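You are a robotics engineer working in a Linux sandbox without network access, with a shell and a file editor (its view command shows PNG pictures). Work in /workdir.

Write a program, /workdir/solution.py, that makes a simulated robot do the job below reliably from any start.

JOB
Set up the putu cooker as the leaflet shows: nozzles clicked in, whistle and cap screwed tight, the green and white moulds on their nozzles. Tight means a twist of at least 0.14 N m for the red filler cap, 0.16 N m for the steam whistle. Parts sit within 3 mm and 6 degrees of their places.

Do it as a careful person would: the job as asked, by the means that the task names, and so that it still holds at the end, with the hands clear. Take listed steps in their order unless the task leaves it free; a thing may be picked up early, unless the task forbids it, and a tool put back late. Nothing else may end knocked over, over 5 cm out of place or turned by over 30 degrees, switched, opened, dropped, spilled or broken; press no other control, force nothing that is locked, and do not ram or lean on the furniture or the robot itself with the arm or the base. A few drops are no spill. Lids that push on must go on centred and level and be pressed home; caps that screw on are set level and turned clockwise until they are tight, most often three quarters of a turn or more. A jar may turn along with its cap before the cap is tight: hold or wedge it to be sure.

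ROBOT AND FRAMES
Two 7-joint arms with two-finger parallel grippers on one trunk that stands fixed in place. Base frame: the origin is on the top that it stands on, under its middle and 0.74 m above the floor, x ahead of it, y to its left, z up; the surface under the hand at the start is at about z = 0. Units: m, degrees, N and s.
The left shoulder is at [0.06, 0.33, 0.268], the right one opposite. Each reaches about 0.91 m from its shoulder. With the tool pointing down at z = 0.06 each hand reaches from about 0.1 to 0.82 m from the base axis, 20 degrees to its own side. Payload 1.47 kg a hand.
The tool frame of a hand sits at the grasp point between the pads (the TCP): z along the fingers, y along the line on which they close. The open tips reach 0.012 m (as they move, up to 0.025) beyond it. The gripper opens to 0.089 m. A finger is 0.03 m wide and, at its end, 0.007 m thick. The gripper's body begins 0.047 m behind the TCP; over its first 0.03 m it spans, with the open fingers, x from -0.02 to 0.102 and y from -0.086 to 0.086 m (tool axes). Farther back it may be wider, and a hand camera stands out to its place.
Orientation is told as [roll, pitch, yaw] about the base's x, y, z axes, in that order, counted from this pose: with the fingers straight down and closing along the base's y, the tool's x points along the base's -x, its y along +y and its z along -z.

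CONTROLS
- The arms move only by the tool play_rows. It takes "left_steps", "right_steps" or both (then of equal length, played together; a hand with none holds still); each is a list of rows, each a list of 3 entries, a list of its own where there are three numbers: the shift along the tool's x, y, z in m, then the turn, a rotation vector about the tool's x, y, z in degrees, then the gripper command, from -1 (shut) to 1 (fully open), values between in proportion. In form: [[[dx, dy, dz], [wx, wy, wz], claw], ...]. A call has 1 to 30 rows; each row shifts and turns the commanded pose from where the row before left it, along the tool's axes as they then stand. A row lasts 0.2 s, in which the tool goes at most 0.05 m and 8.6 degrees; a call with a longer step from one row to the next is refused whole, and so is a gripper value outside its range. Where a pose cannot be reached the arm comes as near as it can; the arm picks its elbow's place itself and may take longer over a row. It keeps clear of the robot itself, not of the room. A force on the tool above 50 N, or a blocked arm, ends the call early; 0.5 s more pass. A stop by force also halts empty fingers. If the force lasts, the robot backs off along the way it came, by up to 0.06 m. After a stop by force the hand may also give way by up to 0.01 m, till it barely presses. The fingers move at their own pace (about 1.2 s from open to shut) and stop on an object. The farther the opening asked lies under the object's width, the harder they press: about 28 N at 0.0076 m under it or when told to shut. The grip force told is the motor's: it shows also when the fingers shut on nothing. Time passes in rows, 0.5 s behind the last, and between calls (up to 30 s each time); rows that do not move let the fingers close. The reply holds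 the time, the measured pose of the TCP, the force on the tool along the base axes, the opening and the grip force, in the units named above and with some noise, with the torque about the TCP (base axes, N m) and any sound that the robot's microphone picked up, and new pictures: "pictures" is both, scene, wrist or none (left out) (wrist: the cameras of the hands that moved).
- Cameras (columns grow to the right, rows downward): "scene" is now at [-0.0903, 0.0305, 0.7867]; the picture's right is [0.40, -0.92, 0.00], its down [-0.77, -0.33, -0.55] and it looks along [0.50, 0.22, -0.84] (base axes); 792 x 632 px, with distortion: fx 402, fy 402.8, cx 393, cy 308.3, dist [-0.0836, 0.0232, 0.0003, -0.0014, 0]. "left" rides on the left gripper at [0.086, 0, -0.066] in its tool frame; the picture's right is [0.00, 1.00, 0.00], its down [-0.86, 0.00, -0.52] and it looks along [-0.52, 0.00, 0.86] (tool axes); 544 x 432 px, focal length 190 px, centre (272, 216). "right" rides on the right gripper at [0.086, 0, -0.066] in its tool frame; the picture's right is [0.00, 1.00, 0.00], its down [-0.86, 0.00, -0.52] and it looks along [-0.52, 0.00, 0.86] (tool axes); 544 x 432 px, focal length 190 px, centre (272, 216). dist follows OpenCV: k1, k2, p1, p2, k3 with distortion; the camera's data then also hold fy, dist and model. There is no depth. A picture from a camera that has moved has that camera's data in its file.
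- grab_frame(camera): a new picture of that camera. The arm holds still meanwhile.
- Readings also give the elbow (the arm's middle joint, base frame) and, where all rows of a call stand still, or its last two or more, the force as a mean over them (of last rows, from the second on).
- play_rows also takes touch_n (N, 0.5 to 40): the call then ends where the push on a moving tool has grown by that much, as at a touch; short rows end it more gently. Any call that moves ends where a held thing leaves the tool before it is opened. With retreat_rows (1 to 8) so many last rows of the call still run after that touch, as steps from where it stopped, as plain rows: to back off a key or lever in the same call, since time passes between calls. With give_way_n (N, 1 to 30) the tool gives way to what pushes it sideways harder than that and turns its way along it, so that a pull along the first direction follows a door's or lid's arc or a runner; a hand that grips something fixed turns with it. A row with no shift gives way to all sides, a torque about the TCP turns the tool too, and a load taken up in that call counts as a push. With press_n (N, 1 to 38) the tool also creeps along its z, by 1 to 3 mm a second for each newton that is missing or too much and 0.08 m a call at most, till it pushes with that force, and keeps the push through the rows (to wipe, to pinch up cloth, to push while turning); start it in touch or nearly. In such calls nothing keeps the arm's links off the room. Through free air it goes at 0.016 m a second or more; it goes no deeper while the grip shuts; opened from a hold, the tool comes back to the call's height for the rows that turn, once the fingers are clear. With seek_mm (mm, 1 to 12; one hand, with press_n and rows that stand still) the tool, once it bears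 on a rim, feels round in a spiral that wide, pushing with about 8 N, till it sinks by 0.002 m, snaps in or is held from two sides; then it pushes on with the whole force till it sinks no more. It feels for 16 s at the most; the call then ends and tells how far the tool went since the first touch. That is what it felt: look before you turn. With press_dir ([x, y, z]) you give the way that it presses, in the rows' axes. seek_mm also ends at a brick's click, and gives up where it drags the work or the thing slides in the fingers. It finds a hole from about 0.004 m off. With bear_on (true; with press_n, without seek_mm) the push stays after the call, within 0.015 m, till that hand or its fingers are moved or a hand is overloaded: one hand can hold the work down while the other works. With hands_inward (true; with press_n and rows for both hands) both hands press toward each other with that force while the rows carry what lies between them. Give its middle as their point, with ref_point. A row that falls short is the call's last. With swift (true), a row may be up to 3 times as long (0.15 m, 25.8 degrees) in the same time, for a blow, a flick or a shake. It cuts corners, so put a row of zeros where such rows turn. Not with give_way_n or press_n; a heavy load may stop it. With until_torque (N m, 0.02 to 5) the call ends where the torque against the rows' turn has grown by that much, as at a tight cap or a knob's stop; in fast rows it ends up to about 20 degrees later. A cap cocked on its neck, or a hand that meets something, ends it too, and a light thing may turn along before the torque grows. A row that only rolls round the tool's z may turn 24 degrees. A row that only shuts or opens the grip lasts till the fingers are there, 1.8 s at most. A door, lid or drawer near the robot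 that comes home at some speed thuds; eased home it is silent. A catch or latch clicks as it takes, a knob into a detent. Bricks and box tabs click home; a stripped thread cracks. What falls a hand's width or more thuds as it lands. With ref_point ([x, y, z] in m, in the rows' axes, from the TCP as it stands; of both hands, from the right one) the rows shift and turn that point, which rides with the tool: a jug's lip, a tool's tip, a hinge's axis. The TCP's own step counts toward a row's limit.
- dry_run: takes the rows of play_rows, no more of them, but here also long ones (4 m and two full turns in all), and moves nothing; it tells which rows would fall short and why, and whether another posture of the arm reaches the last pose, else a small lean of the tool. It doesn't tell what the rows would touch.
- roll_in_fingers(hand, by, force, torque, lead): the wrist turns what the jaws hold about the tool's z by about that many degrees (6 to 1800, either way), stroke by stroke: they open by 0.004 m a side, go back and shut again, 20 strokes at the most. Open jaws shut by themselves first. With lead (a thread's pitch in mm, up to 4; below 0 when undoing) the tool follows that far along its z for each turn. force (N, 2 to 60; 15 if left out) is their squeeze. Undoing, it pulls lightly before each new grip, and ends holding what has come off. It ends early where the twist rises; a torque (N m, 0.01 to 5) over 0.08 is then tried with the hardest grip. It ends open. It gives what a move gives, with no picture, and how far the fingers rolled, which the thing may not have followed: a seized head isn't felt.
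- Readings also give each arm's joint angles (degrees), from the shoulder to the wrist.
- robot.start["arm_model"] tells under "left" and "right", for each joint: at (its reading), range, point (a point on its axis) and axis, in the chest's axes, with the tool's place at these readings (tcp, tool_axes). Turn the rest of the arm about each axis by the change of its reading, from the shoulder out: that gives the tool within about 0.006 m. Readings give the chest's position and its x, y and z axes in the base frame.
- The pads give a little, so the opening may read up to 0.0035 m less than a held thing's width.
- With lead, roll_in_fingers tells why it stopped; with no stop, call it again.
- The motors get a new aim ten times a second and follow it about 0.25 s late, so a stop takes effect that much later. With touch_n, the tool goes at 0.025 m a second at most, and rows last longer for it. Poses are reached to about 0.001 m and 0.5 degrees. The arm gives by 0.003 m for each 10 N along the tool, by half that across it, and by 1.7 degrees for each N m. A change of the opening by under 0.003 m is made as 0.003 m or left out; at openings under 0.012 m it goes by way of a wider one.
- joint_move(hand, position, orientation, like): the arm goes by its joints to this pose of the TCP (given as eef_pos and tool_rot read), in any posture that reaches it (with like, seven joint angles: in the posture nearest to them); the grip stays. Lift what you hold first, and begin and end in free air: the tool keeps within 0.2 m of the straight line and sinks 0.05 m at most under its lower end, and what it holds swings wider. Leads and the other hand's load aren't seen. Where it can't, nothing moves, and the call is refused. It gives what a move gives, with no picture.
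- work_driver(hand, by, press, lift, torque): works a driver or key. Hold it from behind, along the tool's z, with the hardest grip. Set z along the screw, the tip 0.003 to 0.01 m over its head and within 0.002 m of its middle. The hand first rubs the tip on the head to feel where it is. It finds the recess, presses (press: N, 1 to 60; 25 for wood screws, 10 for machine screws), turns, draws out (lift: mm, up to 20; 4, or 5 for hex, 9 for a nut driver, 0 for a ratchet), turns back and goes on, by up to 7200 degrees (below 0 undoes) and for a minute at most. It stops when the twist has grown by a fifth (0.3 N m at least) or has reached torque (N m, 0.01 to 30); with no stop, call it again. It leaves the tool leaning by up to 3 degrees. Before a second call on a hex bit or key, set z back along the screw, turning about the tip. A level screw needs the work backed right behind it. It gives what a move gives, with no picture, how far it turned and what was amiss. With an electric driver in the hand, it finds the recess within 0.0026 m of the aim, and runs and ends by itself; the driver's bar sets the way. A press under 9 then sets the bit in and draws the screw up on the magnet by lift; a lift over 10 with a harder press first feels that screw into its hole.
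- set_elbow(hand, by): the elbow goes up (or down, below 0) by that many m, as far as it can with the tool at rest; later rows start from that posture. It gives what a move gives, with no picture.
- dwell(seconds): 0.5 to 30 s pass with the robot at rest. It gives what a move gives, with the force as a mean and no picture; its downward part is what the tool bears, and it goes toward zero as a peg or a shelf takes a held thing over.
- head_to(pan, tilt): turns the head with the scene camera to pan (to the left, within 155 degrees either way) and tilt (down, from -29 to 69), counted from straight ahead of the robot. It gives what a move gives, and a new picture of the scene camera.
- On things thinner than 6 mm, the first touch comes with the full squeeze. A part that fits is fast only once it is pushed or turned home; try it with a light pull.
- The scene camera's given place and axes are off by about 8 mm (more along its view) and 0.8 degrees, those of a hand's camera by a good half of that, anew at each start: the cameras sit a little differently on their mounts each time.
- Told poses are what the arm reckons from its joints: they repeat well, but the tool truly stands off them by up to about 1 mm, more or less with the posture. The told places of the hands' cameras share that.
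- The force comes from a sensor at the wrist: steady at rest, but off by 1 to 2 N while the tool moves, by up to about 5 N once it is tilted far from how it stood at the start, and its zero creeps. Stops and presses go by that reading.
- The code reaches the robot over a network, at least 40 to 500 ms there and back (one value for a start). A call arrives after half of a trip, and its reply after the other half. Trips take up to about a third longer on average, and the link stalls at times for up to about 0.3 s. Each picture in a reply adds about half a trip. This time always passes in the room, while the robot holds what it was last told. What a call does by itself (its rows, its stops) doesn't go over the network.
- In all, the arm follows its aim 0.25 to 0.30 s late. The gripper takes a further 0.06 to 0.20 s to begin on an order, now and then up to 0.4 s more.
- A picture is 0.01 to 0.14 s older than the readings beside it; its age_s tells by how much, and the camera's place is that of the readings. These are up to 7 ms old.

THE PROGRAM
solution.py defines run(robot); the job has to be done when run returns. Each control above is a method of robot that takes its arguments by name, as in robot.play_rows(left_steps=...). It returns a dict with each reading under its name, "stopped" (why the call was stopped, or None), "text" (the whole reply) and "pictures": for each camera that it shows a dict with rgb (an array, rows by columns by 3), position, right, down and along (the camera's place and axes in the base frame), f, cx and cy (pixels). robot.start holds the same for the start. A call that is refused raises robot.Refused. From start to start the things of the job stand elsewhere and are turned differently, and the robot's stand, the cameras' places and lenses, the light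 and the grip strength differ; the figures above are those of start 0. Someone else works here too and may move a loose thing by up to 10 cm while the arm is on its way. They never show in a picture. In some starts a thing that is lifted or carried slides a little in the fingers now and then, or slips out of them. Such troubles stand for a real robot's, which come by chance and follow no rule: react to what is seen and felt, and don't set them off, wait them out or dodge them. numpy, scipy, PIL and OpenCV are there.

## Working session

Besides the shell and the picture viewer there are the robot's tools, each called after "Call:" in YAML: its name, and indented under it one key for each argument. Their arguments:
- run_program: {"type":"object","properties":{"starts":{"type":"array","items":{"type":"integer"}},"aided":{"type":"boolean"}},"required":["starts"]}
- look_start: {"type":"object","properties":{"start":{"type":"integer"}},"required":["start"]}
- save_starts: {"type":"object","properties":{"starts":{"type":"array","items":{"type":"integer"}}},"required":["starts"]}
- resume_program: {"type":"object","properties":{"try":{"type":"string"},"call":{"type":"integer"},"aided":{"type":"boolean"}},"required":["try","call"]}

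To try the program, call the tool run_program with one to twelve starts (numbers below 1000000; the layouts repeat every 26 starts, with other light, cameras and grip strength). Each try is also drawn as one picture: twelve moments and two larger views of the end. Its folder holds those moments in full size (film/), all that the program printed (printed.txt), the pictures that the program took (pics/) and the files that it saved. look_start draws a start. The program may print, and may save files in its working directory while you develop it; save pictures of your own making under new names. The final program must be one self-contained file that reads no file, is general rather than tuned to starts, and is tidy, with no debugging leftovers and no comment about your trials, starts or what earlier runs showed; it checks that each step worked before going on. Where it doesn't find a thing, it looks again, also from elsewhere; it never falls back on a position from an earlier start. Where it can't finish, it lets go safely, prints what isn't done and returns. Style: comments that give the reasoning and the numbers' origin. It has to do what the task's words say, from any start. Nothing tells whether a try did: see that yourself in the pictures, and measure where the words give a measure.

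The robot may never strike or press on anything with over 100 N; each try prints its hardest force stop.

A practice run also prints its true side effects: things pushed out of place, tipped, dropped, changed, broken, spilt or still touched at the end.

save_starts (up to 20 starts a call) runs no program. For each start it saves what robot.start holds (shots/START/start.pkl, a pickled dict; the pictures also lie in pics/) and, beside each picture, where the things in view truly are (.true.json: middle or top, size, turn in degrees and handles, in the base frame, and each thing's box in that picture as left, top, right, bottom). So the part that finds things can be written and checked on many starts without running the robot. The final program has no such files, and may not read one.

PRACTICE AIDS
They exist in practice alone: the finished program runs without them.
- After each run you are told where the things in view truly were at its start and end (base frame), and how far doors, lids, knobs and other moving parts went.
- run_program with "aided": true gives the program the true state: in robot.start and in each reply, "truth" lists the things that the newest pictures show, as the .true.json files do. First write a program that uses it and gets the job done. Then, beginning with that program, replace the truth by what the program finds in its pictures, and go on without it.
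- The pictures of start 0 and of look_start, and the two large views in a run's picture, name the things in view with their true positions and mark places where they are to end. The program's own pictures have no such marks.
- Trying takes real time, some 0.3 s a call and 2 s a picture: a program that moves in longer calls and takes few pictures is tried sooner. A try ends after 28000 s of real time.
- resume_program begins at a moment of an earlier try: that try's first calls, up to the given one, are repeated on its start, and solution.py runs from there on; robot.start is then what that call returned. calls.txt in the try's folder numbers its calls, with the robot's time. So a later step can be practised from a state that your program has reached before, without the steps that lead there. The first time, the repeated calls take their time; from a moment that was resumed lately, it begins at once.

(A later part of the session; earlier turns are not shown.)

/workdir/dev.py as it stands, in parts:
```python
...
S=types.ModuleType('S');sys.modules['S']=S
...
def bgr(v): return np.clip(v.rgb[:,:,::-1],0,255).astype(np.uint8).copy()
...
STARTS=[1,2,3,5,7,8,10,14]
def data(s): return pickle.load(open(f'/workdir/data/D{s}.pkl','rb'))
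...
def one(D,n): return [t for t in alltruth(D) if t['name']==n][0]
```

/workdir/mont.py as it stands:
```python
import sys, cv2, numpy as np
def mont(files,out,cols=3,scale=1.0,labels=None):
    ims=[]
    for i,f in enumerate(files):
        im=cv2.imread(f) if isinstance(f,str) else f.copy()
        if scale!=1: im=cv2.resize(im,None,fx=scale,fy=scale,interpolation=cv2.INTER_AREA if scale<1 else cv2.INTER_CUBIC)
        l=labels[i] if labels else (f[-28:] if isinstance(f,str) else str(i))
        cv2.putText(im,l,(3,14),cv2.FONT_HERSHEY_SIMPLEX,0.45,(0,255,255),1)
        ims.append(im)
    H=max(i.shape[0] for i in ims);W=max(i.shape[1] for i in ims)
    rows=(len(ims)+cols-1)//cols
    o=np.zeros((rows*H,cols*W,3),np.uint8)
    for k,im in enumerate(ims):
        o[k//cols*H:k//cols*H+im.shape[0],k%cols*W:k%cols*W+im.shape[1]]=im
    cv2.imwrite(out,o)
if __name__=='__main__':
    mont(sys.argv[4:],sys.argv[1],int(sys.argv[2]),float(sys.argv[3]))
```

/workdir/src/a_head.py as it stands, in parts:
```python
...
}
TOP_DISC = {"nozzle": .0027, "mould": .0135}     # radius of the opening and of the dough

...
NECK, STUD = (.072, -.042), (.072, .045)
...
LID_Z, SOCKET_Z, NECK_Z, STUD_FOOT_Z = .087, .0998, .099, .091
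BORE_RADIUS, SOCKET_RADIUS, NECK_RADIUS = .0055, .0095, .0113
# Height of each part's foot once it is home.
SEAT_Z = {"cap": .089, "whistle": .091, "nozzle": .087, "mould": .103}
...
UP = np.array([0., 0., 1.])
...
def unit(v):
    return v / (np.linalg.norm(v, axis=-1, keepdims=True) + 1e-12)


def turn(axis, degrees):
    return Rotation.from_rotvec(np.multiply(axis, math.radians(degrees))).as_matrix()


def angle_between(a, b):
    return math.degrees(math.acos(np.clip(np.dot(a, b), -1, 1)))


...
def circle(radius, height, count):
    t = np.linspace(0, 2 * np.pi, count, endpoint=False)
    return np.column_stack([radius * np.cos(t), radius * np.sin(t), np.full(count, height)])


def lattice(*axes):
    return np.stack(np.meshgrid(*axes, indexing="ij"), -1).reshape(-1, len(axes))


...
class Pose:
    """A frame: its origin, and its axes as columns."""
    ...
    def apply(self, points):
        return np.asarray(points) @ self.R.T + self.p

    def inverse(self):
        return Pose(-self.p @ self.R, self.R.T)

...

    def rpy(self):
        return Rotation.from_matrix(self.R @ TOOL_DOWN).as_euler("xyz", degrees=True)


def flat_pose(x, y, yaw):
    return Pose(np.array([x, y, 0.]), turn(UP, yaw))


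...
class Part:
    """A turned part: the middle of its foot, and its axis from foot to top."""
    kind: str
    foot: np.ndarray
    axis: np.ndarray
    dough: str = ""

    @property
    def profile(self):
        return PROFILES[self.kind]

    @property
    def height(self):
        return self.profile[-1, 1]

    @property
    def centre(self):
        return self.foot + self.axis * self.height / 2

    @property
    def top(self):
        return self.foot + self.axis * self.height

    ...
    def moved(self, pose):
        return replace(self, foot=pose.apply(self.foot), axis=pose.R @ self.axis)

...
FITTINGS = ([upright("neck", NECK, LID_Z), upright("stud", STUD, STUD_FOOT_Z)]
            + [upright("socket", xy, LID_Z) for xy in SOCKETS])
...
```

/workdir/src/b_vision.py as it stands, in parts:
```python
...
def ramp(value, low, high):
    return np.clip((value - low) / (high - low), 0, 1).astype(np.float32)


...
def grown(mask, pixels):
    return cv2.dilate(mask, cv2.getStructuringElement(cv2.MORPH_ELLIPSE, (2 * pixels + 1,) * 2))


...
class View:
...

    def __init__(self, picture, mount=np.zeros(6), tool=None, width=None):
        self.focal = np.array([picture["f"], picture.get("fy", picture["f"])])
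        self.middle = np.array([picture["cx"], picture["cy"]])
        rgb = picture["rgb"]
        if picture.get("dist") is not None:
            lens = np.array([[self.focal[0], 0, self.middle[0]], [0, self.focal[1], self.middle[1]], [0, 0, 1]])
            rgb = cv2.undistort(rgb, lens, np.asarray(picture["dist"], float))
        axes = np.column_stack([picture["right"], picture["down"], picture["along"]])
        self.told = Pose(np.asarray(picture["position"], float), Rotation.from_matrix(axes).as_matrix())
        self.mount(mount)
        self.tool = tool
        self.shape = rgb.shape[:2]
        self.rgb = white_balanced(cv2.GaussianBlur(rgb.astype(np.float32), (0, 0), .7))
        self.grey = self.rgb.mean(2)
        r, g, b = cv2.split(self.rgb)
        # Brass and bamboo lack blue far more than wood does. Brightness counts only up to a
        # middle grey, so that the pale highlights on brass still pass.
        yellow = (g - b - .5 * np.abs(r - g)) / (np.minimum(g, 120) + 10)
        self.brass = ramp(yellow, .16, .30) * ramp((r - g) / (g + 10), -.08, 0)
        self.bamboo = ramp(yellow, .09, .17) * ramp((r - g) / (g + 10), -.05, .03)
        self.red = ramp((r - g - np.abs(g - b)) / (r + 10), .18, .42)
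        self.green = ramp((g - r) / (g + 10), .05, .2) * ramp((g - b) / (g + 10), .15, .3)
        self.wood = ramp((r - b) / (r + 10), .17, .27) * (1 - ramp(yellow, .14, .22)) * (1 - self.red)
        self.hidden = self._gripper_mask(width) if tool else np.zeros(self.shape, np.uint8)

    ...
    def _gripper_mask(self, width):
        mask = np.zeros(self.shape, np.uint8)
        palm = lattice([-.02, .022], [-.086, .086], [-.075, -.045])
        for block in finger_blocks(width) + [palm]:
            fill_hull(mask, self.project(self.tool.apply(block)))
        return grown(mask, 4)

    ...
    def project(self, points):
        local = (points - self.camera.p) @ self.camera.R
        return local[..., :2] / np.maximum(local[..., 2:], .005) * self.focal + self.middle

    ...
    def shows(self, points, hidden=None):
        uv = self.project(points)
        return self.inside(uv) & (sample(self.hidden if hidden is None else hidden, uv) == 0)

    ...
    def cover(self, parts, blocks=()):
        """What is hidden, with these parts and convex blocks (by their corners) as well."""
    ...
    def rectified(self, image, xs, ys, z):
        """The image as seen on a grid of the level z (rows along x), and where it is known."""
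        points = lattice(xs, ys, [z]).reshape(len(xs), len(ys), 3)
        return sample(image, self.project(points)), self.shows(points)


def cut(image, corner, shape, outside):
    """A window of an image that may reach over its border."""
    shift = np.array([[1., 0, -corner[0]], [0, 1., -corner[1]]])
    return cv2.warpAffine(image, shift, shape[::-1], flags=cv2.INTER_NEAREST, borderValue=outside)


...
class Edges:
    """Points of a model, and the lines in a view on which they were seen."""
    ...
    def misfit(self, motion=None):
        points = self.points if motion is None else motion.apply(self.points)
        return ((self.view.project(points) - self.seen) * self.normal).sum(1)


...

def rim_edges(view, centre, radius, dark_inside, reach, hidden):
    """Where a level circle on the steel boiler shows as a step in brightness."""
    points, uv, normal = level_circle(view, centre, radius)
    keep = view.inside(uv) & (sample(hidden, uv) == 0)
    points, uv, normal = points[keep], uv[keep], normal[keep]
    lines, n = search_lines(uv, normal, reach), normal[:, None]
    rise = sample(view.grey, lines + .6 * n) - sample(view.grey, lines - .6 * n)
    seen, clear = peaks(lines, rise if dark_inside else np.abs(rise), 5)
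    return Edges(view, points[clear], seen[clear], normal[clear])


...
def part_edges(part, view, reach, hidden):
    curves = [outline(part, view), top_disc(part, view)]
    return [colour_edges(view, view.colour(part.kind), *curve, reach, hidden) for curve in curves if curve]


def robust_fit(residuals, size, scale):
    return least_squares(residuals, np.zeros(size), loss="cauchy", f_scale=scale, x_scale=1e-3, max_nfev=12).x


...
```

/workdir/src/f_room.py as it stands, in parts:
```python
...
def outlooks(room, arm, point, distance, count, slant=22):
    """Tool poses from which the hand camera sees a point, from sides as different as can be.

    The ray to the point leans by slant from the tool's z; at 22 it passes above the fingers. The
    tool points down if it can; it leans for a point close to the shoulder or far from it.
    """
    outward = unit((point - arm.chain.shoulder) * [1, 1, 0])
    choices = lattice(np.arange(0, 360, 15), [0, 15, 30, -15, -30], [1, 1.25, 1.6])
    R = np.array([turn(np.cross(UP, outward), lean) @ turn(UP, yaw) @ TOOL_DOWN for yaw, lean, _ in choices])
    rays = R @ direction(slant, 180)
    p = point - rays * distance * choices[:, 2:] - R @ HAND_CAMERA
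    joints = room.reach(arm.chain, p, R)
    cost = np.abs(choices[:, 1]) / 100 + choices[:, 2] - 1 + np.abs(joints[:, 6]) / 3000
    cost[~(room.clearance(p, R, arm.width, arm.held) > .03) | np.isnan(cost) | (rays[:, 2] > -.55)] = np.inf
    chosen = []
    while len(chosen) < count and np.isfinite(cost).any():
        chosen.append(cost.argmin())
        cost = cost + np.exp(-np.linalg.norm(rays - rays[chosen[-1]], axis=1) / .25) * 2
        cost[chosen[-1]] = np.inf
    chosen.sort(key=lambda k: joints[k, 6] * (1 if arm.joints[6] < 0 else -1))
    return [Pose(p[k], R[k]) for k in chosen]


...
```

View /workdir/v/a.png

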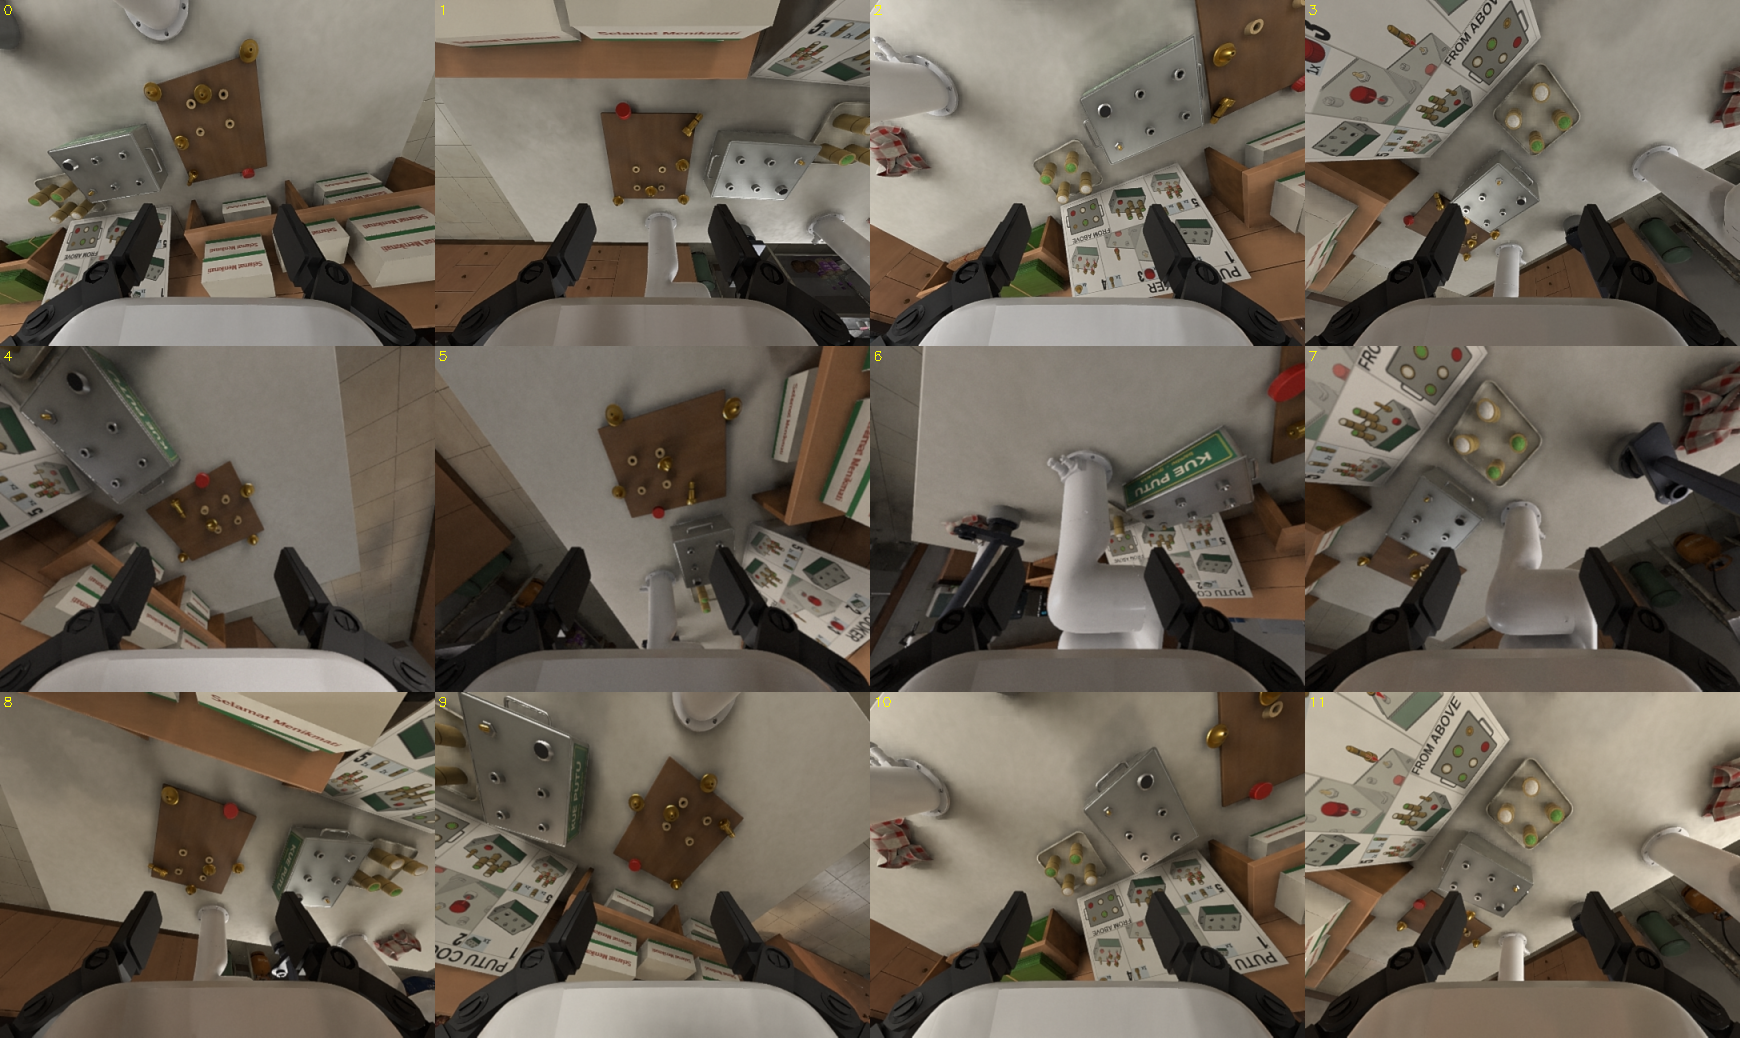

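```bash
cd /workdir && cat > src/c_boiler.py <<'EOF'


# ---------------------------------------------------------------- finding the boiler

CELL = .002     # the grid on which pictures are laid flat


def grid_about(centre, reach):
    """The grid's x and y values within reach (one number, or one for each) of a place."""
    return [c + np.arange(-r, r + 1e-6, CELL) for c, r in zip(centre, np.broadcast_to(reach, 2))]


def ring_mean(image, inner, outer):
    """The mean between two radii round each cell of the grid."""
    steps = np.arange(-round(outer / CELL), round(outer / CELL) + 1) * CELL
    radius = np.hypot(*np.meshgrid(steps, steps))
    kernel = ((radius >= inner) & (radius <= outer)).astype(np.float32)
    return cv2.filter2D(image, -1, kernel / kernel.sum())


def mark_map(view, mark, xs, ys):
    """How much each place looks like this fitting or part seen from above, and where that is known."""
    if mark.kind in ("socket", "neck"):
        grey, known = view.rectified(view.grey, xs, ys, mark.top[2])
        radii = (.004, .007, .018) if mark.kind == "socket" else (.009, .014, .024)
        darkness = 1 - ring_mean(grey, 0, radii[0]) / (ring_mean(grey, *radii[1:]) + 8)
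        return ramp(darkness, .1, .5), known
    colour, known = view.rectified(view.colour(mark.kind), xs, ys, mark.centre[2])
    radius = np.median(mark.profile[:, 0])
    return ramp(ring_mean(colour, 0, radius) - ring_mean(colour, 3 * radius, 4 * radius), .1, .6), known


def marks_of(fitted):
    """The topmost thing at each of the lid's six places."""
    return list({tuple(part.foot[:2]): part for part in FITTINGS + fitted}.values())


def spot_boiler(views, fitted, centre, reach, yaws):
    """Slide and turn the pattern of the lid's six marks over the flattened views.

    Returns the best pose and its score: 1 if all six show fully. A mark that no view shows counts a third.
    """
    xs, ys = grid_about(centre, np.add(reach, .09))
    marks, maps = marks_of(fitted), {}
    for mark in marks:
        if mark.kind not in maps:
            seen = [mark_map(view, mark, xs, ys) for view in views]
            # Views that are not yet calibrated disagree by a few millimetres.
            spread = 2 if len(views) > 1 else 1
            total = sum((grown(likeness, spread) + likeness) / 2 * known for likeness, known in seen)
            maps[mark.kind] = ((total + .1) / (sum(known for _, known in seen) + .3)).astype(np.float32)
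    rim, best = round(.09 / CELL), (-1, None)
    for yaw in yaws:
        total = 0
        for mark in marks:
            i, j = np.round(turn(UP, yaw) @ mark.foot / CELL).astype(int)[:2] + rim
            total = total + maps[mark.kind][i:i + len(xs) - 2 * rim, j:j + len(ys) - 2 * rim]
        i, j = np.unravel_index(total.argmax(), total.shape)
        if total[i, j] > best[0]:
            best = total[i, j], flat_pose(xs[i + rim], ys[j + rim], yaw)
    return best[1], float(best[0]) / len(marks)


def boiler_edges(view, boiler, fitted, reach, in_hand):
    """The edges of the six marks in a view: the dark bores and neck, or the outlines of what covers them."""
    marks = [mark.moved(boiler) for mark in marks_of(fitted)]
    edges = []
    for mark in marks:
        nearer = [other for other in marks if other is not mark and other.kind in SEAT_Z]
        hidden = view.cover(nearer + in_hand)
        if mark.kind in ("socket", "neck"):
            radius = BORE_RADIUS if mark.kind == "socket" else NECK_RADIUS
            edges.append(rim_edges(view, mark.top, radius, reach, hidden))
        elif view.shows(mark.top[None])[0]:
            edges += part_edges(mark, view, reach, hidden)
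    return edges


def nudged(boiler, x):
    """The boiler's pose after a shift by x[0], x[1] and a turn that moves its far marks by x[2]."""
    return boiler @ flat_pose(x[0], x[1], math.degrees(x[2] / .08))


def fit_boiler(view, boiler, fitted, in_hand=()):
    """The boiler's pose from one view, beginning within a few millimetres, and the number of marks that fit."""
    for reach in (5, 3, 2, 1.5):
        edges, back = boiler_edges(view, boiler, fitted, reach, list(in_hand)), boiler.inverse()
        boiler = nudged(boiler, robust_fit(
            lambda x: np.concatenate([e.misfit(nudged(boiler, x) @ back) for e in edges] + [x / .002]), 3, reach / 3))
    edges = boiler_edges(view, boiler, fitted, 2.5, list(in_hand))
    return boiler, sum((np.abs(e.misfit()) < 1).sum() >= 10 for e in edges)


def track_boiler(view, boiler, fitted, in_hand=()):
    """The boiler's pose from one view, if it is still within 25 mm and 15 degrees of the last one; else None."""
    yaw = boiler.rpy()[2] + 180
    spotted, _ = spot_boiler([view], fitted, boiler.p, .025, yaw + np.arange(-15, 16, 1.5))
    pose, count = max((fit_boiler(view, guess, fitted, in_hand) for guess in (boiler, spotted)), key=lambda fit: fit[1])
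    return pose if count >= 3 else None


def calibrate(views, boiler, fitted):
    """How the camera sits on its mount, and the boiler's pose, from views of it from several sides.

    A wrong mount shifts the boiler in a way that turns with the hand, so the two can be told apart;
    the known size of the pattern gives the camera's height. None if under three views show it.
    """
    found = [(view, track_boiler(view, boiler, fitted)) for view in views]
    found = [(view, pose) for view, pose in found if pose]
    if len(found) < 3:
        return None
    mount = np.zeros(6)
    for reach in (3, 2.5, 2, 1.5, 1.5):
        edges = [(e, pose.inverse()) for view, pose in found for e in boiler_edges(view, pose, fitted, reach, [])]

        def residuals(x):
            for view, _ in found:
                view.mount(mount + x[3:])
            pose = nudged(boiler, x)
            # The mount is told to be off by about 3 mm and 0.005 rad in each axis.
            prior = (mount + x[3:]) / np.repeat([.003, .005], 3)
            return np.concatenate([e.misfit(pose @ back) for e, back in edges] + [np.repeat(prior / 4, 16)])

        x = robust_fit(residuals, 9, 4 if reach == 3 else .5)
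        mount, boiler = mount + x[3:], nudged(boiler, x)
        found = [(view, boiler) for view, _ in found]
        for view in views:
            view.mount(mount)
    return mount, boiler
EOF
python3 - <<'EOF'
p='/workdir/src/b_vision.py';s=open(p).read()
s=s.replace('''def rim_edges(view, centre, radius, dark_inside, reach, hidden):
    """Where a level circle on the steel boiler shows as a step in brightness."""''','''def rim_edges(view, centre, radius, reach, hidden):
    """Where the rim of a dark, level opening shows as a step in brightness."""''')
s=s.replace("rise if dark_inside else np.abs(rise), 5","rise, 5")
s=s.replace('''    def __init__(self, picture, mount=np.zeros(6), tool=None, width=None):
        self.focal = np.array([picture["f"], picture.get("fy", picture["f"])])
        self.middle = np.array([picture["cx"], picture["cy"]])
        rgb = picture["rgb"]
        if picture.get("dist") is not None:
            lens = np.array([[self.focal[0], 0, self.middle[0]], [0, self.focal[1], self.middle[1]], [0, 0, 1]])
            rgb = cv2.undistort(rgb, lens, np.asarray(picture["dist"], float))
''','''    def __init__(self, picture, mount, tool, width):
        self.focal = np.array([picture["f"], picture.get("fy", picture["f"])])
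        self.middle = np.array([picture["cx"], picture["cy"]])
        rgb = picture["rgb"]
        if picture.get("dist") is not None:
            lens = np.array([[self.focal[0], 0, self.middle[0]], [0, self.focal[1], self.middle[1]], [0, 0, 1]])
            rgb = cv2.undistort(rgb, lens, np.asarray(picture["dist"], float))
''').replace("self._gripper_mask(width) if tool else np.zeros(self.shape, np.uint8)","self._gripper_mask(width)")
open(p,'w').write(s)
EOF
cat > t3.py <<'EOF'
from dev import *
cal={}
for s in STARTS:
    D=data(s);b=one(D,'putu boiler');V=[view(d) for d in D if d['tag']=='over'];t=time.time()
    P,sc=S.spot_boiler(V,[],np.mean([v.tool.p for v in V],0),(.25,.45),np.arange(0,360,3))
    yaw=lambda P:np.degrees(np.arctan2(P.R[1,0],P.R[0,0]))
    e=lambda P:(np.round((P.p[:2]-b['centre'][:2])*1e3,1),round((yaw(P)-b['yaw']+180)%360-180,2))
    print(s,'spot',e(P),round(sc,2),round(time.time()-t,1))
    for h in ('left','right'):
        V=[view(d) for d in D if d['tag']=='boiler' and d['hand']==h]
        if not V: continue
        t=time.time();r=S.calibrate(V,P,[])
        if r is None: print('  fail');continue
        m,B=r;cal[s,h]=(m,B.p,B.R);V+=[view(d,m) for d in D if d['tag']=='boiler2' and d['hand']==h]
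        F=[S.fit_boiler(v,B,[]) for v in V]
        print('  ',h,m*1e3,e(B),round(time.time()-t,1),[(round(np.linalg.norm(f.p-B.p)*1e3,2),int(c)) for f,c in F])
pickle.dump(cal,open('data/mounts.pkl','wb'))
EOF
python3 t3.py 2>&1 | sed 's/np.float64//g;s/array//g'
```

```text
1 spot (([288.9, 116.6]), (49.0)) 0.48 0.5
  fail
  fail
2 spot (([0.4, 1.2]), (-0.0)) 0.63 0.4
   left [ 0.8958 -0.8094 -5.4713 -9.0793 -0.0444 -1.6262] (([0.6, 0.5]), (-0.38)) 0.9 [((0.06), 6), ((0.16), 6), ((0.15), 6), ((0.32), 6), ((0.53), 6), ((0.28), 6)]
   right [ 1.7088 -0.3384 -2.3703 -2.4682 -3.571  -3.0155] (([0.6, 0.4]), (-0.3)) 0.8 [((0.1), 6), ((0.07), 6), ((0.04), 6), ((0.08), 6), ((0.25), 6)]
3 spot (([-1. , -0.7]), (-0.0)) 0.79 0.4
   left [ 2.1159 -1.2343  3.0394  1.3552 -2.1675 -2.9786] (([0.1, 0.3]), (0.23)) 0.8 [((0.52), 6), ((0.28), 6), ((0.11), 6), ((0.27), 6), ((0.09), 6), ((0.15), 5)]
  fail
5 spot (([-1. , -0.9]), (1.0)) 0.89 0.4
   left [ 0.6672 -1.3148 -0.657  -6.0992 -3.2328 -1.3298] (([0. , 0.1]), (-0.02)) 0.9 [((0.57), 6), ((0.22), 6), ((0.89), 6), ((0.58), 6), ((0.18), 6), ((0.61), 5)]
   right [ 0.1793  0.855  -0.4408 -1.4017 -5.12   -0.8219] (([-0.,  0.]), (0.31)) 0.7 [((0.28), 6), ((0.23), 6), ((0.06), 6), ((0.08), 5), ((0.37), 6)]
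7 spot (([ 4.9, -8.1]), (-2.0)) 0.57 0.4
   left [ 5.1796 -5.1781 -0.8693  0.9904  4.9189 -0.2035] (([ 0.1, -0. ]), (-0.64)) 0.9 [((0.21), 6), ((0.79), 6), ((0.16), 6), ((0.34), 6), ((0.6), 6), ((0.36), 5)]
   right [0.8972 2.7756 3.2795 1.9191 1.3608 0.2194] (([0.1, 0.1]), (-0.78)) 0.8 [((0.34), 6), ((0.35), 6), ((0.17), 6), ((0.21), 6), ((0.53), 6)]
8 spot (([ 1.7, -8. ]), (1.0)) 0.49 0.4
   left [ 1.4108  3.1933  0.3933 -1.3092  8.4687  3.1462] (([-0.8, -0.3]), (-0.15)) 0.9 [((0.21), 6), ((0.05), 6), ((0.12), 6), ((0.06), 6), ((0.24), 6), ((0.21), 6)]
10 spot (([ 1.1, -0.2]), (0.0)) 0.78 0.4
   left [ 1.5343 -3.4337 -4.6584 -3.7596 -2.6359  0.6629] (([ 0.3, -0.6]), (-0.56)) 0.8 [((0.21), 6), ((0.62), 6), ((0.42), 6), ((0.05), 6), ((1.21), 5), ((0.52), 6)]
  fail
14 spot (([-1.2, -0.7]), (1.0)) 0.62 0.4
   left [-0.755   3.1627 -4.0031 -0.165   4.264   2.3323] (([0.2, 0.1]), (-0.66)) 0.9 [((0.35), 6), ((0.4), 6), ((0.51), 6), ((0.12), 6), ((0.28), 6), ((0.28), 6)]
   right [-1.9209  5.3678 -0.2979  0.2929 -4.2795 -0.5792] (([0.2, 0.5]), (-0.25)) 0.9 [((0.02), 6), ((0.21), 6), ((0.19), 6), ((0.12), 6), ((0.15), 6)]
```

```bash
cd /workdir && cat > t4.py <<'EOF'
from dev import *
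cal=pickle.load(open('data/mounts.pkl','rb'));ims=[]
for s,h,k in ((10,'left',4),(5,'left',2),(3,'right',0),(10,'right',1),(14,'left',1),(1,'left',1),(1,'left',3)):
    D=data(s);b=one(D,'putu boiler');m=cal.get((s,h),[np.zeros(6)])[0];B=S.Pose(*cal[s,'left'][1:]) if (s,'left') in cal else S.flat_pose(*b['centre'][:2],b['yaw'])
    v=view([d for d in D if d['tag']=='boiler' and d['hand']==h][k],m);z=6
    im=cv2.resize(bgr(v),None,fx=z,fy=z,interpolation=cv2.INTER_CUBIC)
    for e in S.boiler_edges(v,B,[],2,[]):
        for p,q in zip(v.project(e.points),e.seen):
            cv2.circle(im,tuple(((p+.5)*z).astype(int)),1,(255,255,0),-1);cv2.circle(im,tuple(((q+.5)*z).astype(int)),1,(0,0,255),-1)
    ims+=[S.cut(im,(v.project(B.apply(f.top))*z).astype(int)-120,(240,240),0) for f in S.FITTINGS]
    ims.append(cv2.resize(bgr(v),(240,240)))
mont(ims,'v/a.png',7,1,labels=['']*len(ims))
EOF
python3 t4.py
```

```text
(no output)
```

View /workdir/v/a.png

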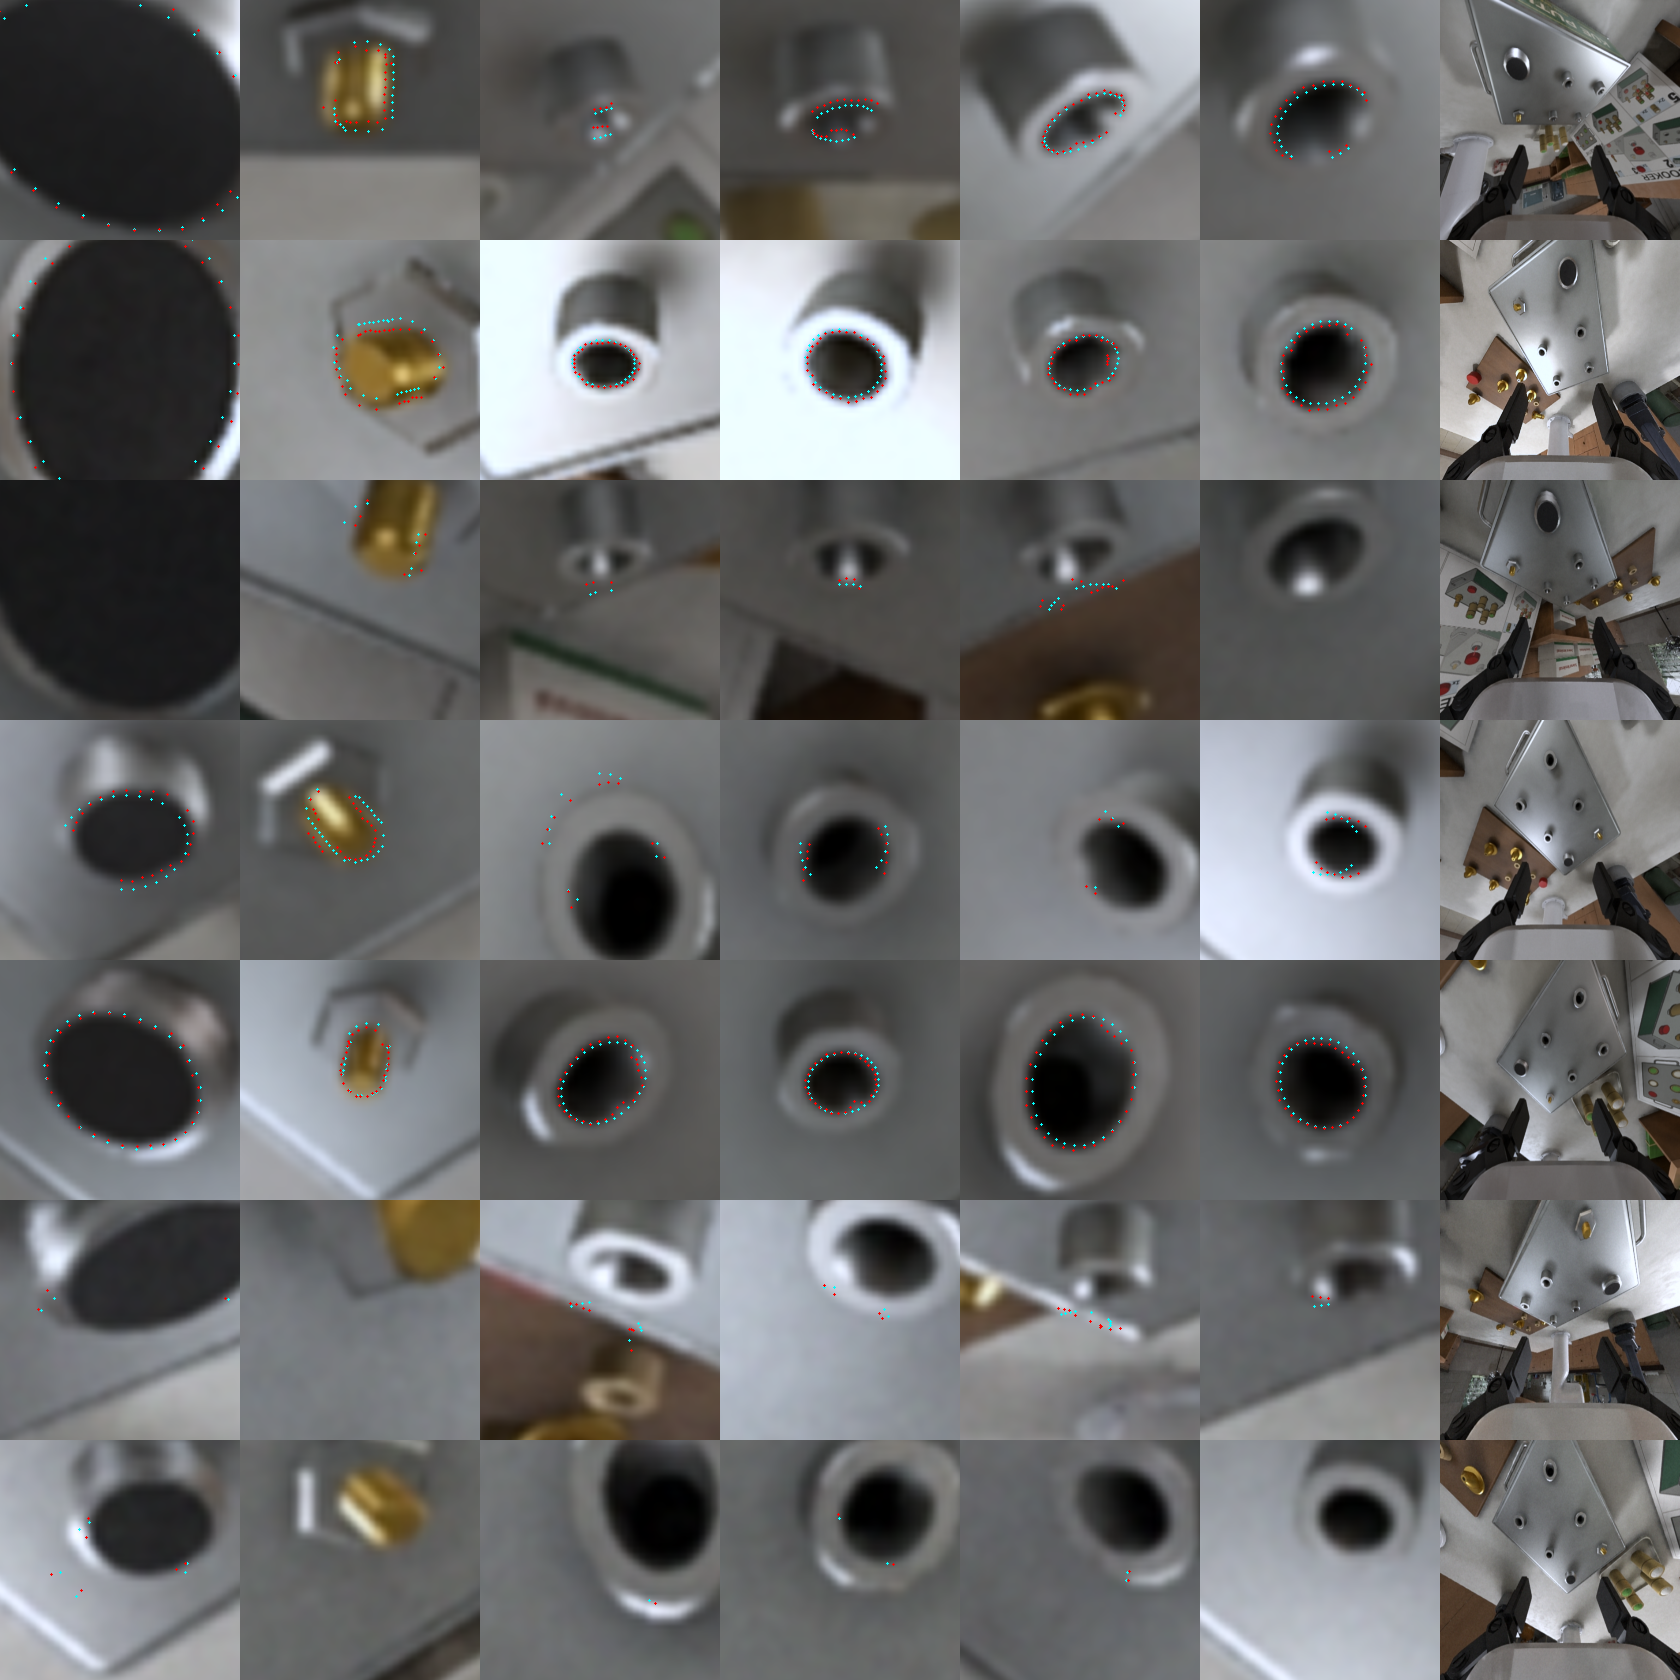

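```bash
cd /workdir && python3 - <<'EOF'
p='/workdir/src/c_boiler.py';s=open(p).read()
a=s.index('def mark_map(');b=s.index('def boiler_edges(')
s=s[:a]+'''def mark_map(view, mark, xs, ys):
    """How much each place looks like this fitting or part seen from above: 0 to 1, a third where unseen."""
    if mark.kind in ("socket", "neck"):
        grey, known = view.rectified(view.grey, xs, ys, mark.top[2])
        radii = (.004, .007, .016) if mark.kind == "socket" else (.009, .014, .024)
        darkness = 1 - ring_mean(grey, 0, radii[0]) / (ring_mean(grey, *radii[1:]) + 8)
        likeness = ramp(darkness, .05, .7)
    else:
        colour, known = view.rectified(view.colour(mark.kind), xs, ys, mark.centre[2])
        radius = np.median(mark.profile[:, 0])
        likeness = ramp(ring_mean(colour, 0, radius) - 2 * ring_mean(colour, 3 * radius, 4 * radius), 0, 1)
    return np.where(known, np.sqrt(likeness), 1 / 3).astype(np.float32)


def marks_of(fitted):
    """The topmost thing at each of the lid's six places."""
    return list({tuple(part.foot[:2]): part for part in FITTINGS + fitted}.values())


def spot_boiler(view, fitted, centre, reach, yaws):
    """Slide and turn the pattern of the lid's six marks over the flattened view: the best pose and its score."""
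    xs, ys = grid_about(centre, np.add(reach, .09))
    marks = marks_of(fitted)
    maps = {kind: mark_map(view, mark, xs, ys) for kind, mark in {mark.kind: mark for mark in marks}.items()}
    # A camera that is not yet calibrated misjudges the pattern's size by a cell or two.
    maps = {kind: (likeness + grown(likeness, 1) + grown(likeness, 2)) / 3 for kind, likeness in maps.items()}
    rim, best = round(.09 / CELL), (-1, None)
    for yaw in yaws:
        total = 0
        for mark in marks:
            i, j = np.round(turn(UP, yaw) @ mark.foot / CELL).astype(int)[:2] + rim
            total = total + maps[mark.kind][i:i + len(xs) - 2 * rim, j:j + len(ys) - 2 * rim]
        i, j = np.unravel_index(total.argmax(), total.shape)
        if total[i, j] > best[0]:
            best = total[i, j], flat_pose(xs[i + rim], ys[j + rim], yaw)
    return best[1], float(best[0]) / len(marks)


def spot_again(view, boiler, fitted, reach):
    """The same within reach and 15 degrees of an earlier pose."""
    return spot_boiler(view, fitted, boiler.p, reach, boiler.yaw + np.arange(-15, 16, 1.5))


def boiler_guesses(views, fitted):
    """Each view's best pose for the boiler; those that the other views bear out come first."""
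    guesses = [spot_boiler(view, fitted, view.tool.p, .35, np.arange(0, 360, 3))[0] for view in views]
    guesses.sort(key=lambda guess: -sum(spot_again(view, guess, fitted, .012)[1] for view in views))
    return [guess for k, guess in enumerate(guesses)
            if all(np.linalg.norm(guess.apply(STUD + (0,)) - other.apply(STUD + (0,))) > .03 for other in guesses[:k])]


def mark_centres(view, boiler, fitted):
    """Where each mark shows best within 8 mm of its place, as a pair of crossed edges."""
    edges = []
    for mark in (mark.moved(boiler) for mark in marks_of(fitted)):
        xs, ys = grid_about(mark.foot, .04)
        likeness = mark_map(view, mark, xs, ys).ravel()
        places = lattice(xs, ys, [(mark.top if mark.kind in ("socket", "neck") else mark.centre)[2]])
        likeness[np.linalg.norm(places - places.mean(0), axis=1) > .0081] = 0
        if likeness.max() > .55:
            seen = view.project(places[likeness > .9 * likeness.max()].mean(0))
            edges.append(Edges(view, np.tile(places.mean(0), (2, 1)), np.tile(seen, (2, 1)), np.eye(2)))
    return edges


'''+s[b:]
s=s.replace('''            radius = BORE_RADIUS if mark.kind == "socket" else NECK_RADIUS
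            edges.append(rim_edges(view, mark.top, radius, reach, hidden))
''','''            # Seen at more than 50 degrees, a bore shows mostly its shiny wall.
            if mark.kind == "neck" or angle_between(unit(view.camera.p - mark.top), UP) < 50:
                edges.append(rim_edges(view, mark.top, TOP_DISC[mark.kind], reach, hidden))
''')
s=s.replace('''    yaw = boiler.rpy()[2] + 180
    spotted, _ = spot_boiler([view], fitted, boiler.p, .025, yaw + np.arange(-15, 16, 1.5))
''','''    spotted, _ = spot_again(view, boiler, fitted, .025)
''')
a=s.index('def calibrate(')
s=s[:a]+'''def calibrate(views, boiler, fitted):
    """How the camera sits on its mount, and the boiler's pose, from views of it from several sides.

    A wrong mount shifts the boiler in a way that turns with the hand, so the two can be told apart;
    the known size of the pattern gives the camera's height. None if under three views bear it out.
    """
    mount = np.zeros(6)
    for view in views:
        view.mount(mount)
    poses = [spot_again(view, boiler, fitted, .03)[0] for view in views]
    for reach in (None, None, 4, 3, 2, 1.5, 1.5):
        edges = [(e, pose.inverse()) for view, pose in zip(views, poses) for e in
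                 (boiler_edges(view, pose, fitted, reach, []) if reach else mark_centres(view, pose, fitted))]

        def residuals(x):
            for view in views:
                view.mount(mount + x[3:])
            pose = nudged(boiler, x)
            # The mount is told to be off by about 3 mm and 0.005 rad in each axis.
            prior = (mount + x[3:]) / np.repeat([.003, .005], 3)
            return np.concatenate([e.misfit(pose @ back) for e, back in edges] + [np.repeat(prior / 4, 16)])

        x = robust_fit(residuals, 9, reach / 3 if reach else 4)
        residuals(x)
        mount, boiler = mount + x[3:], nudged(boiler, x)
        poses = [boiler] * len(views)
    good = sum(marks_that_fit(view, boiler, fitted, []) >= 3 for view in views)
    return (mount, boiler) if good >= 3 else None
'''
s=s.replace('''    edges = boiler_edges(view, boiler, fitted, 2.5, list(in_hand))
    return boiler, sum((np.abs(e.misfit()) < 1).sum() >= 10 for e in edges)
''','''    return boiler, marks_that_fit(view, boiler, fitted, list(in_hand))
''')
s=s.replace('''def nudged(''','''def marks_that_fit(view, boiler, fitted, in_hand):
    """How many marks show with twelve edge points or more within 1.2 pixels of their places."""
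    return sum((np.abs(e.misfit()) < 1.2).sum() >= 12 for e in boiler_edges(view, boiler, fitted, 2.5, in_hand))


def nudged(''')
open(p,'w').write(s)
p='/workdir/src/a_head.py';s=open(p).read()
s=s.replace('''TOP_DISC = {"nozzle": .0027, "mould": .0135}     # radius of the opening and of the dough''','''# Radius of the opening in the top, or of the dough.
TOP_DISC = {"nozzle": .0027, "mould": .0135, "socket": .0055, "neck": .0113}''')
s=s.replace("BORE_RADIUS, SOCKET_RADIUS, NECK_RADIUS = .0055, .0095, .0113\n","")
s=s.replace('''    def rpy(self):''','''    @property
    def yaw(self):
        return math.degrees(math.atan2(self.R[1, 0], self.R[0, 0]))

    def rpy(self):''')
open(p,'w').write(s)
p='/workdir/src/f_room.py';s=open(p).read()
s=s.replace("cost = np.abs(choices[:, 1]) / 100 + choices[:, 2] - 1","cost = np.abs(choices[:, 1]) / 40 + choices[:, 2] - 1")
s=s.replace("cost = cost + np.exp(-np.linalg.norm(rays - rays[chosen[-1]], axis=1) / .25) * 2","cost = cost + 2 * np.exp(-np.linalg.norm(R[:, :, 0] - R[chosen[-1], :, 0], axis=1) / .7)")
open(p,'w').write(s)
p='/workdir/t3.py';s=open(p).read()
s=s.replace("P,sc=S.spot_boiler(V,[],np.mean([v.tool.p for v in V],0),(.25,.45),np.arange(0,360,3))","G=S.boiler_guesses(V,[]);P=G[0];sc=[round(sum(S.spot_again(v,g,[],.012)[1] for v in V),2) for g in G]").replace("round(sc,2)","sc")
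open(p,'w').write(s)
EOF
python3 t3.py 2>&1 | sed 's/np.float64//g;s/array//g;s/[()]//g'
cat > t5.py <<'EOF'
from dev import *
from scipy.optimize import least_squares
cal=pickle.load(open('data/mounts.pkl','rb'));keys=list(cal);E=[]
DD={s:data(s) for s in STARTS}
for n,(s,h) in enumerate(keys):
    m,p,R=cal[s,h];B=S.Pose(p,R)
    for d in DD[s]:
        if d['tag'].startswith('boiler') and d['hand']==h and d['R'][2,2]<-.99:
            v=view(d,m)
            for k,f in enumerate(S.FITTINGS):
                mk=f.moved(B)
                if k==1: e=S.part_edges(mk,v,2.5,v.hidden)[0]
                elif k==0 or S.angle_between(S.unit(v.camera.p-mk.top),S.UP)<50: e=S.rim_edges(v,mk.top,S.TOP_DISC[mk.kind],2,v.hidden)
                else: continue
                E.append((n,k,e,B.inverse().apply(e.points)))
            v.rgb=v.brass=v.red=v.green=v.wood=v.bamboo=v.grey=None
del DD
def res(x):
    g=x[:24].reshape(6,4);out=[]
    for n,k,e,loc in E:
        m,p,R=cal[keys[n]];y=x[25+9*n:34+9*n];e.view.mount(m+y[3:]);rad=loc-S.FITTINGS[k].foot;rad[:,2]=0
        q=S.nudged(S.Pose(p,R),y).apply(loc+g[k,:3]+S.unit(rad)*g[k,3]);uv=(e.view.project(q)-e.view.middle)*(1+x[24]*10)+e.view.middle
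        out.append(((uv-e.seen)*e.normal).sum(1))
    return np.concatenate(out+[np.repeat(g[2:,:3].mean(0)*1e4,50),np.repeat([(g[2,1]+g[4,1]-g[3,1]-g[5,1])*1e4],50),np.repeat(x[25:].reshape(-1,9)[:,3:].ravel()*50,4),np.full(50,x[24]*1e5)])
r=least_squares(res,np.zeros(25+9*len(keys)),loss='cauchy',f_scale=.5,x_scale=1e-3,max_nfev=6)
print(r.x[:24].reshape(6,4)*1e3,r.x[24]*10,np.median(np.abs(r.fun)),np.median(np.abs(res(r.x*0))))
EOF
python3 t5.py
```

```text
1 spot [ 7.6, -2.9], 1.0 [3.36, 1.94] 0.7
   left [-4.909   6.4985  0.1834 -0.8069  0.2628 -1.4286] [ 0.1, -0.4], -0.31 0.5 [0.09, 6, 0.19, 3, 0.09, 6, 0.18, 6, 0.54, 5, 0.46, 4]
   right [-0.0404  1.1823  2.4176  6.8072  4.927   5.8622] [-0.1, -0.1], -0.64 0.5 [0.35, 6, 0.32, 5, 0.29, 6, 0.11, 6, 0.36, 3]
2 spot [-3. ,  5.4], -0.0 [3.55] 0.6
   left [ 0.9332 -0.5056 -5.44   -6.9225 -0.3092 -1.06  ] [0.6, 0.4], -0.41 0.5 [0.05, 6, 0.06, 3, 0.06, 6, 0.3, 6, 0.58, 4, 0.27, 4]
   right [ 1.8959 -0.414  -2.295  -2.4808 -5.0428 -0.2545] [0.6, 0.4], -0.47 0.5 [0.08, 6, 0.14, 4, 0.09, 6, 0.08, 6, 0.27, 3]
3 spot [-1.6, -3.3], -0.0 [3.37, 2.1] 0.7
   left [ 2.0895 -1.1495  3.0539  2.0971 -1.8737 -4.5417] [0.1, 0.3], 0.32 0.6 [0.5, 4, 0.23, 6, 0.08, 6, 0.11, 3, 0.08, 6, 0.29, 3]
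   right [-0.738   5.8883 -5.1431 -3.6496 -0.3538  2.8491] [ 0.6, -0.5], 0.32 0.6 [0.59, 3, 0.08, 6, 0.21, 6, 0.07, 6, 0.21, 6]
5 spot [-2.7,  2.7], 1.0 [3.68] 0.6
   left [ 0.4441 -1.6268 -1.1018 -6.746  -2.3471 -3.291 ] [-0.2,  0.3], 0.14 0.6 [0.63, 5, 0.2, 6, 0.21, 6, 0.97, 2, 0.24, 6, 0.2, 3]
   right [ 0.286   0.8586 -0.4035 -0.9857 -5.6015 -1.6595] [-0.1,  0. ], 0.35 0.5 [0.19, 6, 0.27, 3, 0.04, 6, 0.08, 5, 0.37, 4]
7 spot [-7.9,  4.5], -2.0 [3.43] 0.7
   left [ 5.3252 -4.9605 -0.7802  2.6919  3.7249  1.1291] [ 0., -0.], -0.72 0.5 [0.15, 6, 0.51, 3, 0.12, 6, 0.29, 6, 0.56, 5, 0.28, 3]
   right [ 1.0313  2.9001  3.3503  3.4219 -0.078   3.3039] [0.1, 0.1], -0.97 0.5 [0.23, 6, 0.46, 4, 0.07, 6, 0.13, 6, 0.46, 3]
8 spot [ 0.5, -6.5], 1.0 [2.74, 2.32, 1.94, 1.66] 0.7
   left [ 1.5103  3.3045  0.4436 -0.5117  7.9633  2.6575] [-0.8, -0.3], -0.14 0.5 [0.2, 6, 0.06, 6, 0.11, 6, 0.05, 6, 0.21, 5, 0.21, 6]
10 spot [-2. ,  3.7], 0.0 [3.46, 1.83] 0.6
   left [ 1.4459 -3.5174 -4.5972 -3.6387 -2.5128  1.8289] [ 0.3, -0.6], -0.6 0.5 [0.15, 6, 0.69, 4, 0.29, 6, 0.06, 6, 1.07, 3, 0.37, 6]
   right [-1.62    0.084  -6.4391  0.3638 -0.564  -2.2309] [ 0. , -0.4], -0.1 0.5 [0.37, 3, 0.15, 6, 0.16, 6, 0.5, 4, 0.18, 6]
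14 spot [ 4.1, -2.1], 1.0 [3.29, 2.51] 0.7
   left [-0.5959  3.5094 -4.4417  2.2582  2.6539  8.2157] [0. , 0.2], -1.0 0.5 [0.24, 3, 0.08, 6, 0.09, 6, 0.3, 3, 0.24, 6, 0.65, 6]
   right [-1.8552  5.5292 -0.2467  1.4779 -4.6242 -1.2665] [0.2, 0.5], -0.22 0.5 [0.04, 6, 0.19, 5, 0.15, 6, 0.09, 6, 0.19, 3]
[[ 0.0437  0.0024 -0.2992  0.0405]
 [ 0.0551  0.223   0.5673  0.0141]
 [-0.0849  0.0785 -0.0647  0.191 ]
 [ 0.0396  0.1019 -0.0035  0.0934]
 [-0.0451 -0.0785  0.0353  0.1555]
 [ 0.0904 -0.1019  0.0328  0.0564]] 9.694786509119007e-08 0.22824734791441467 0.27169807627319065
```

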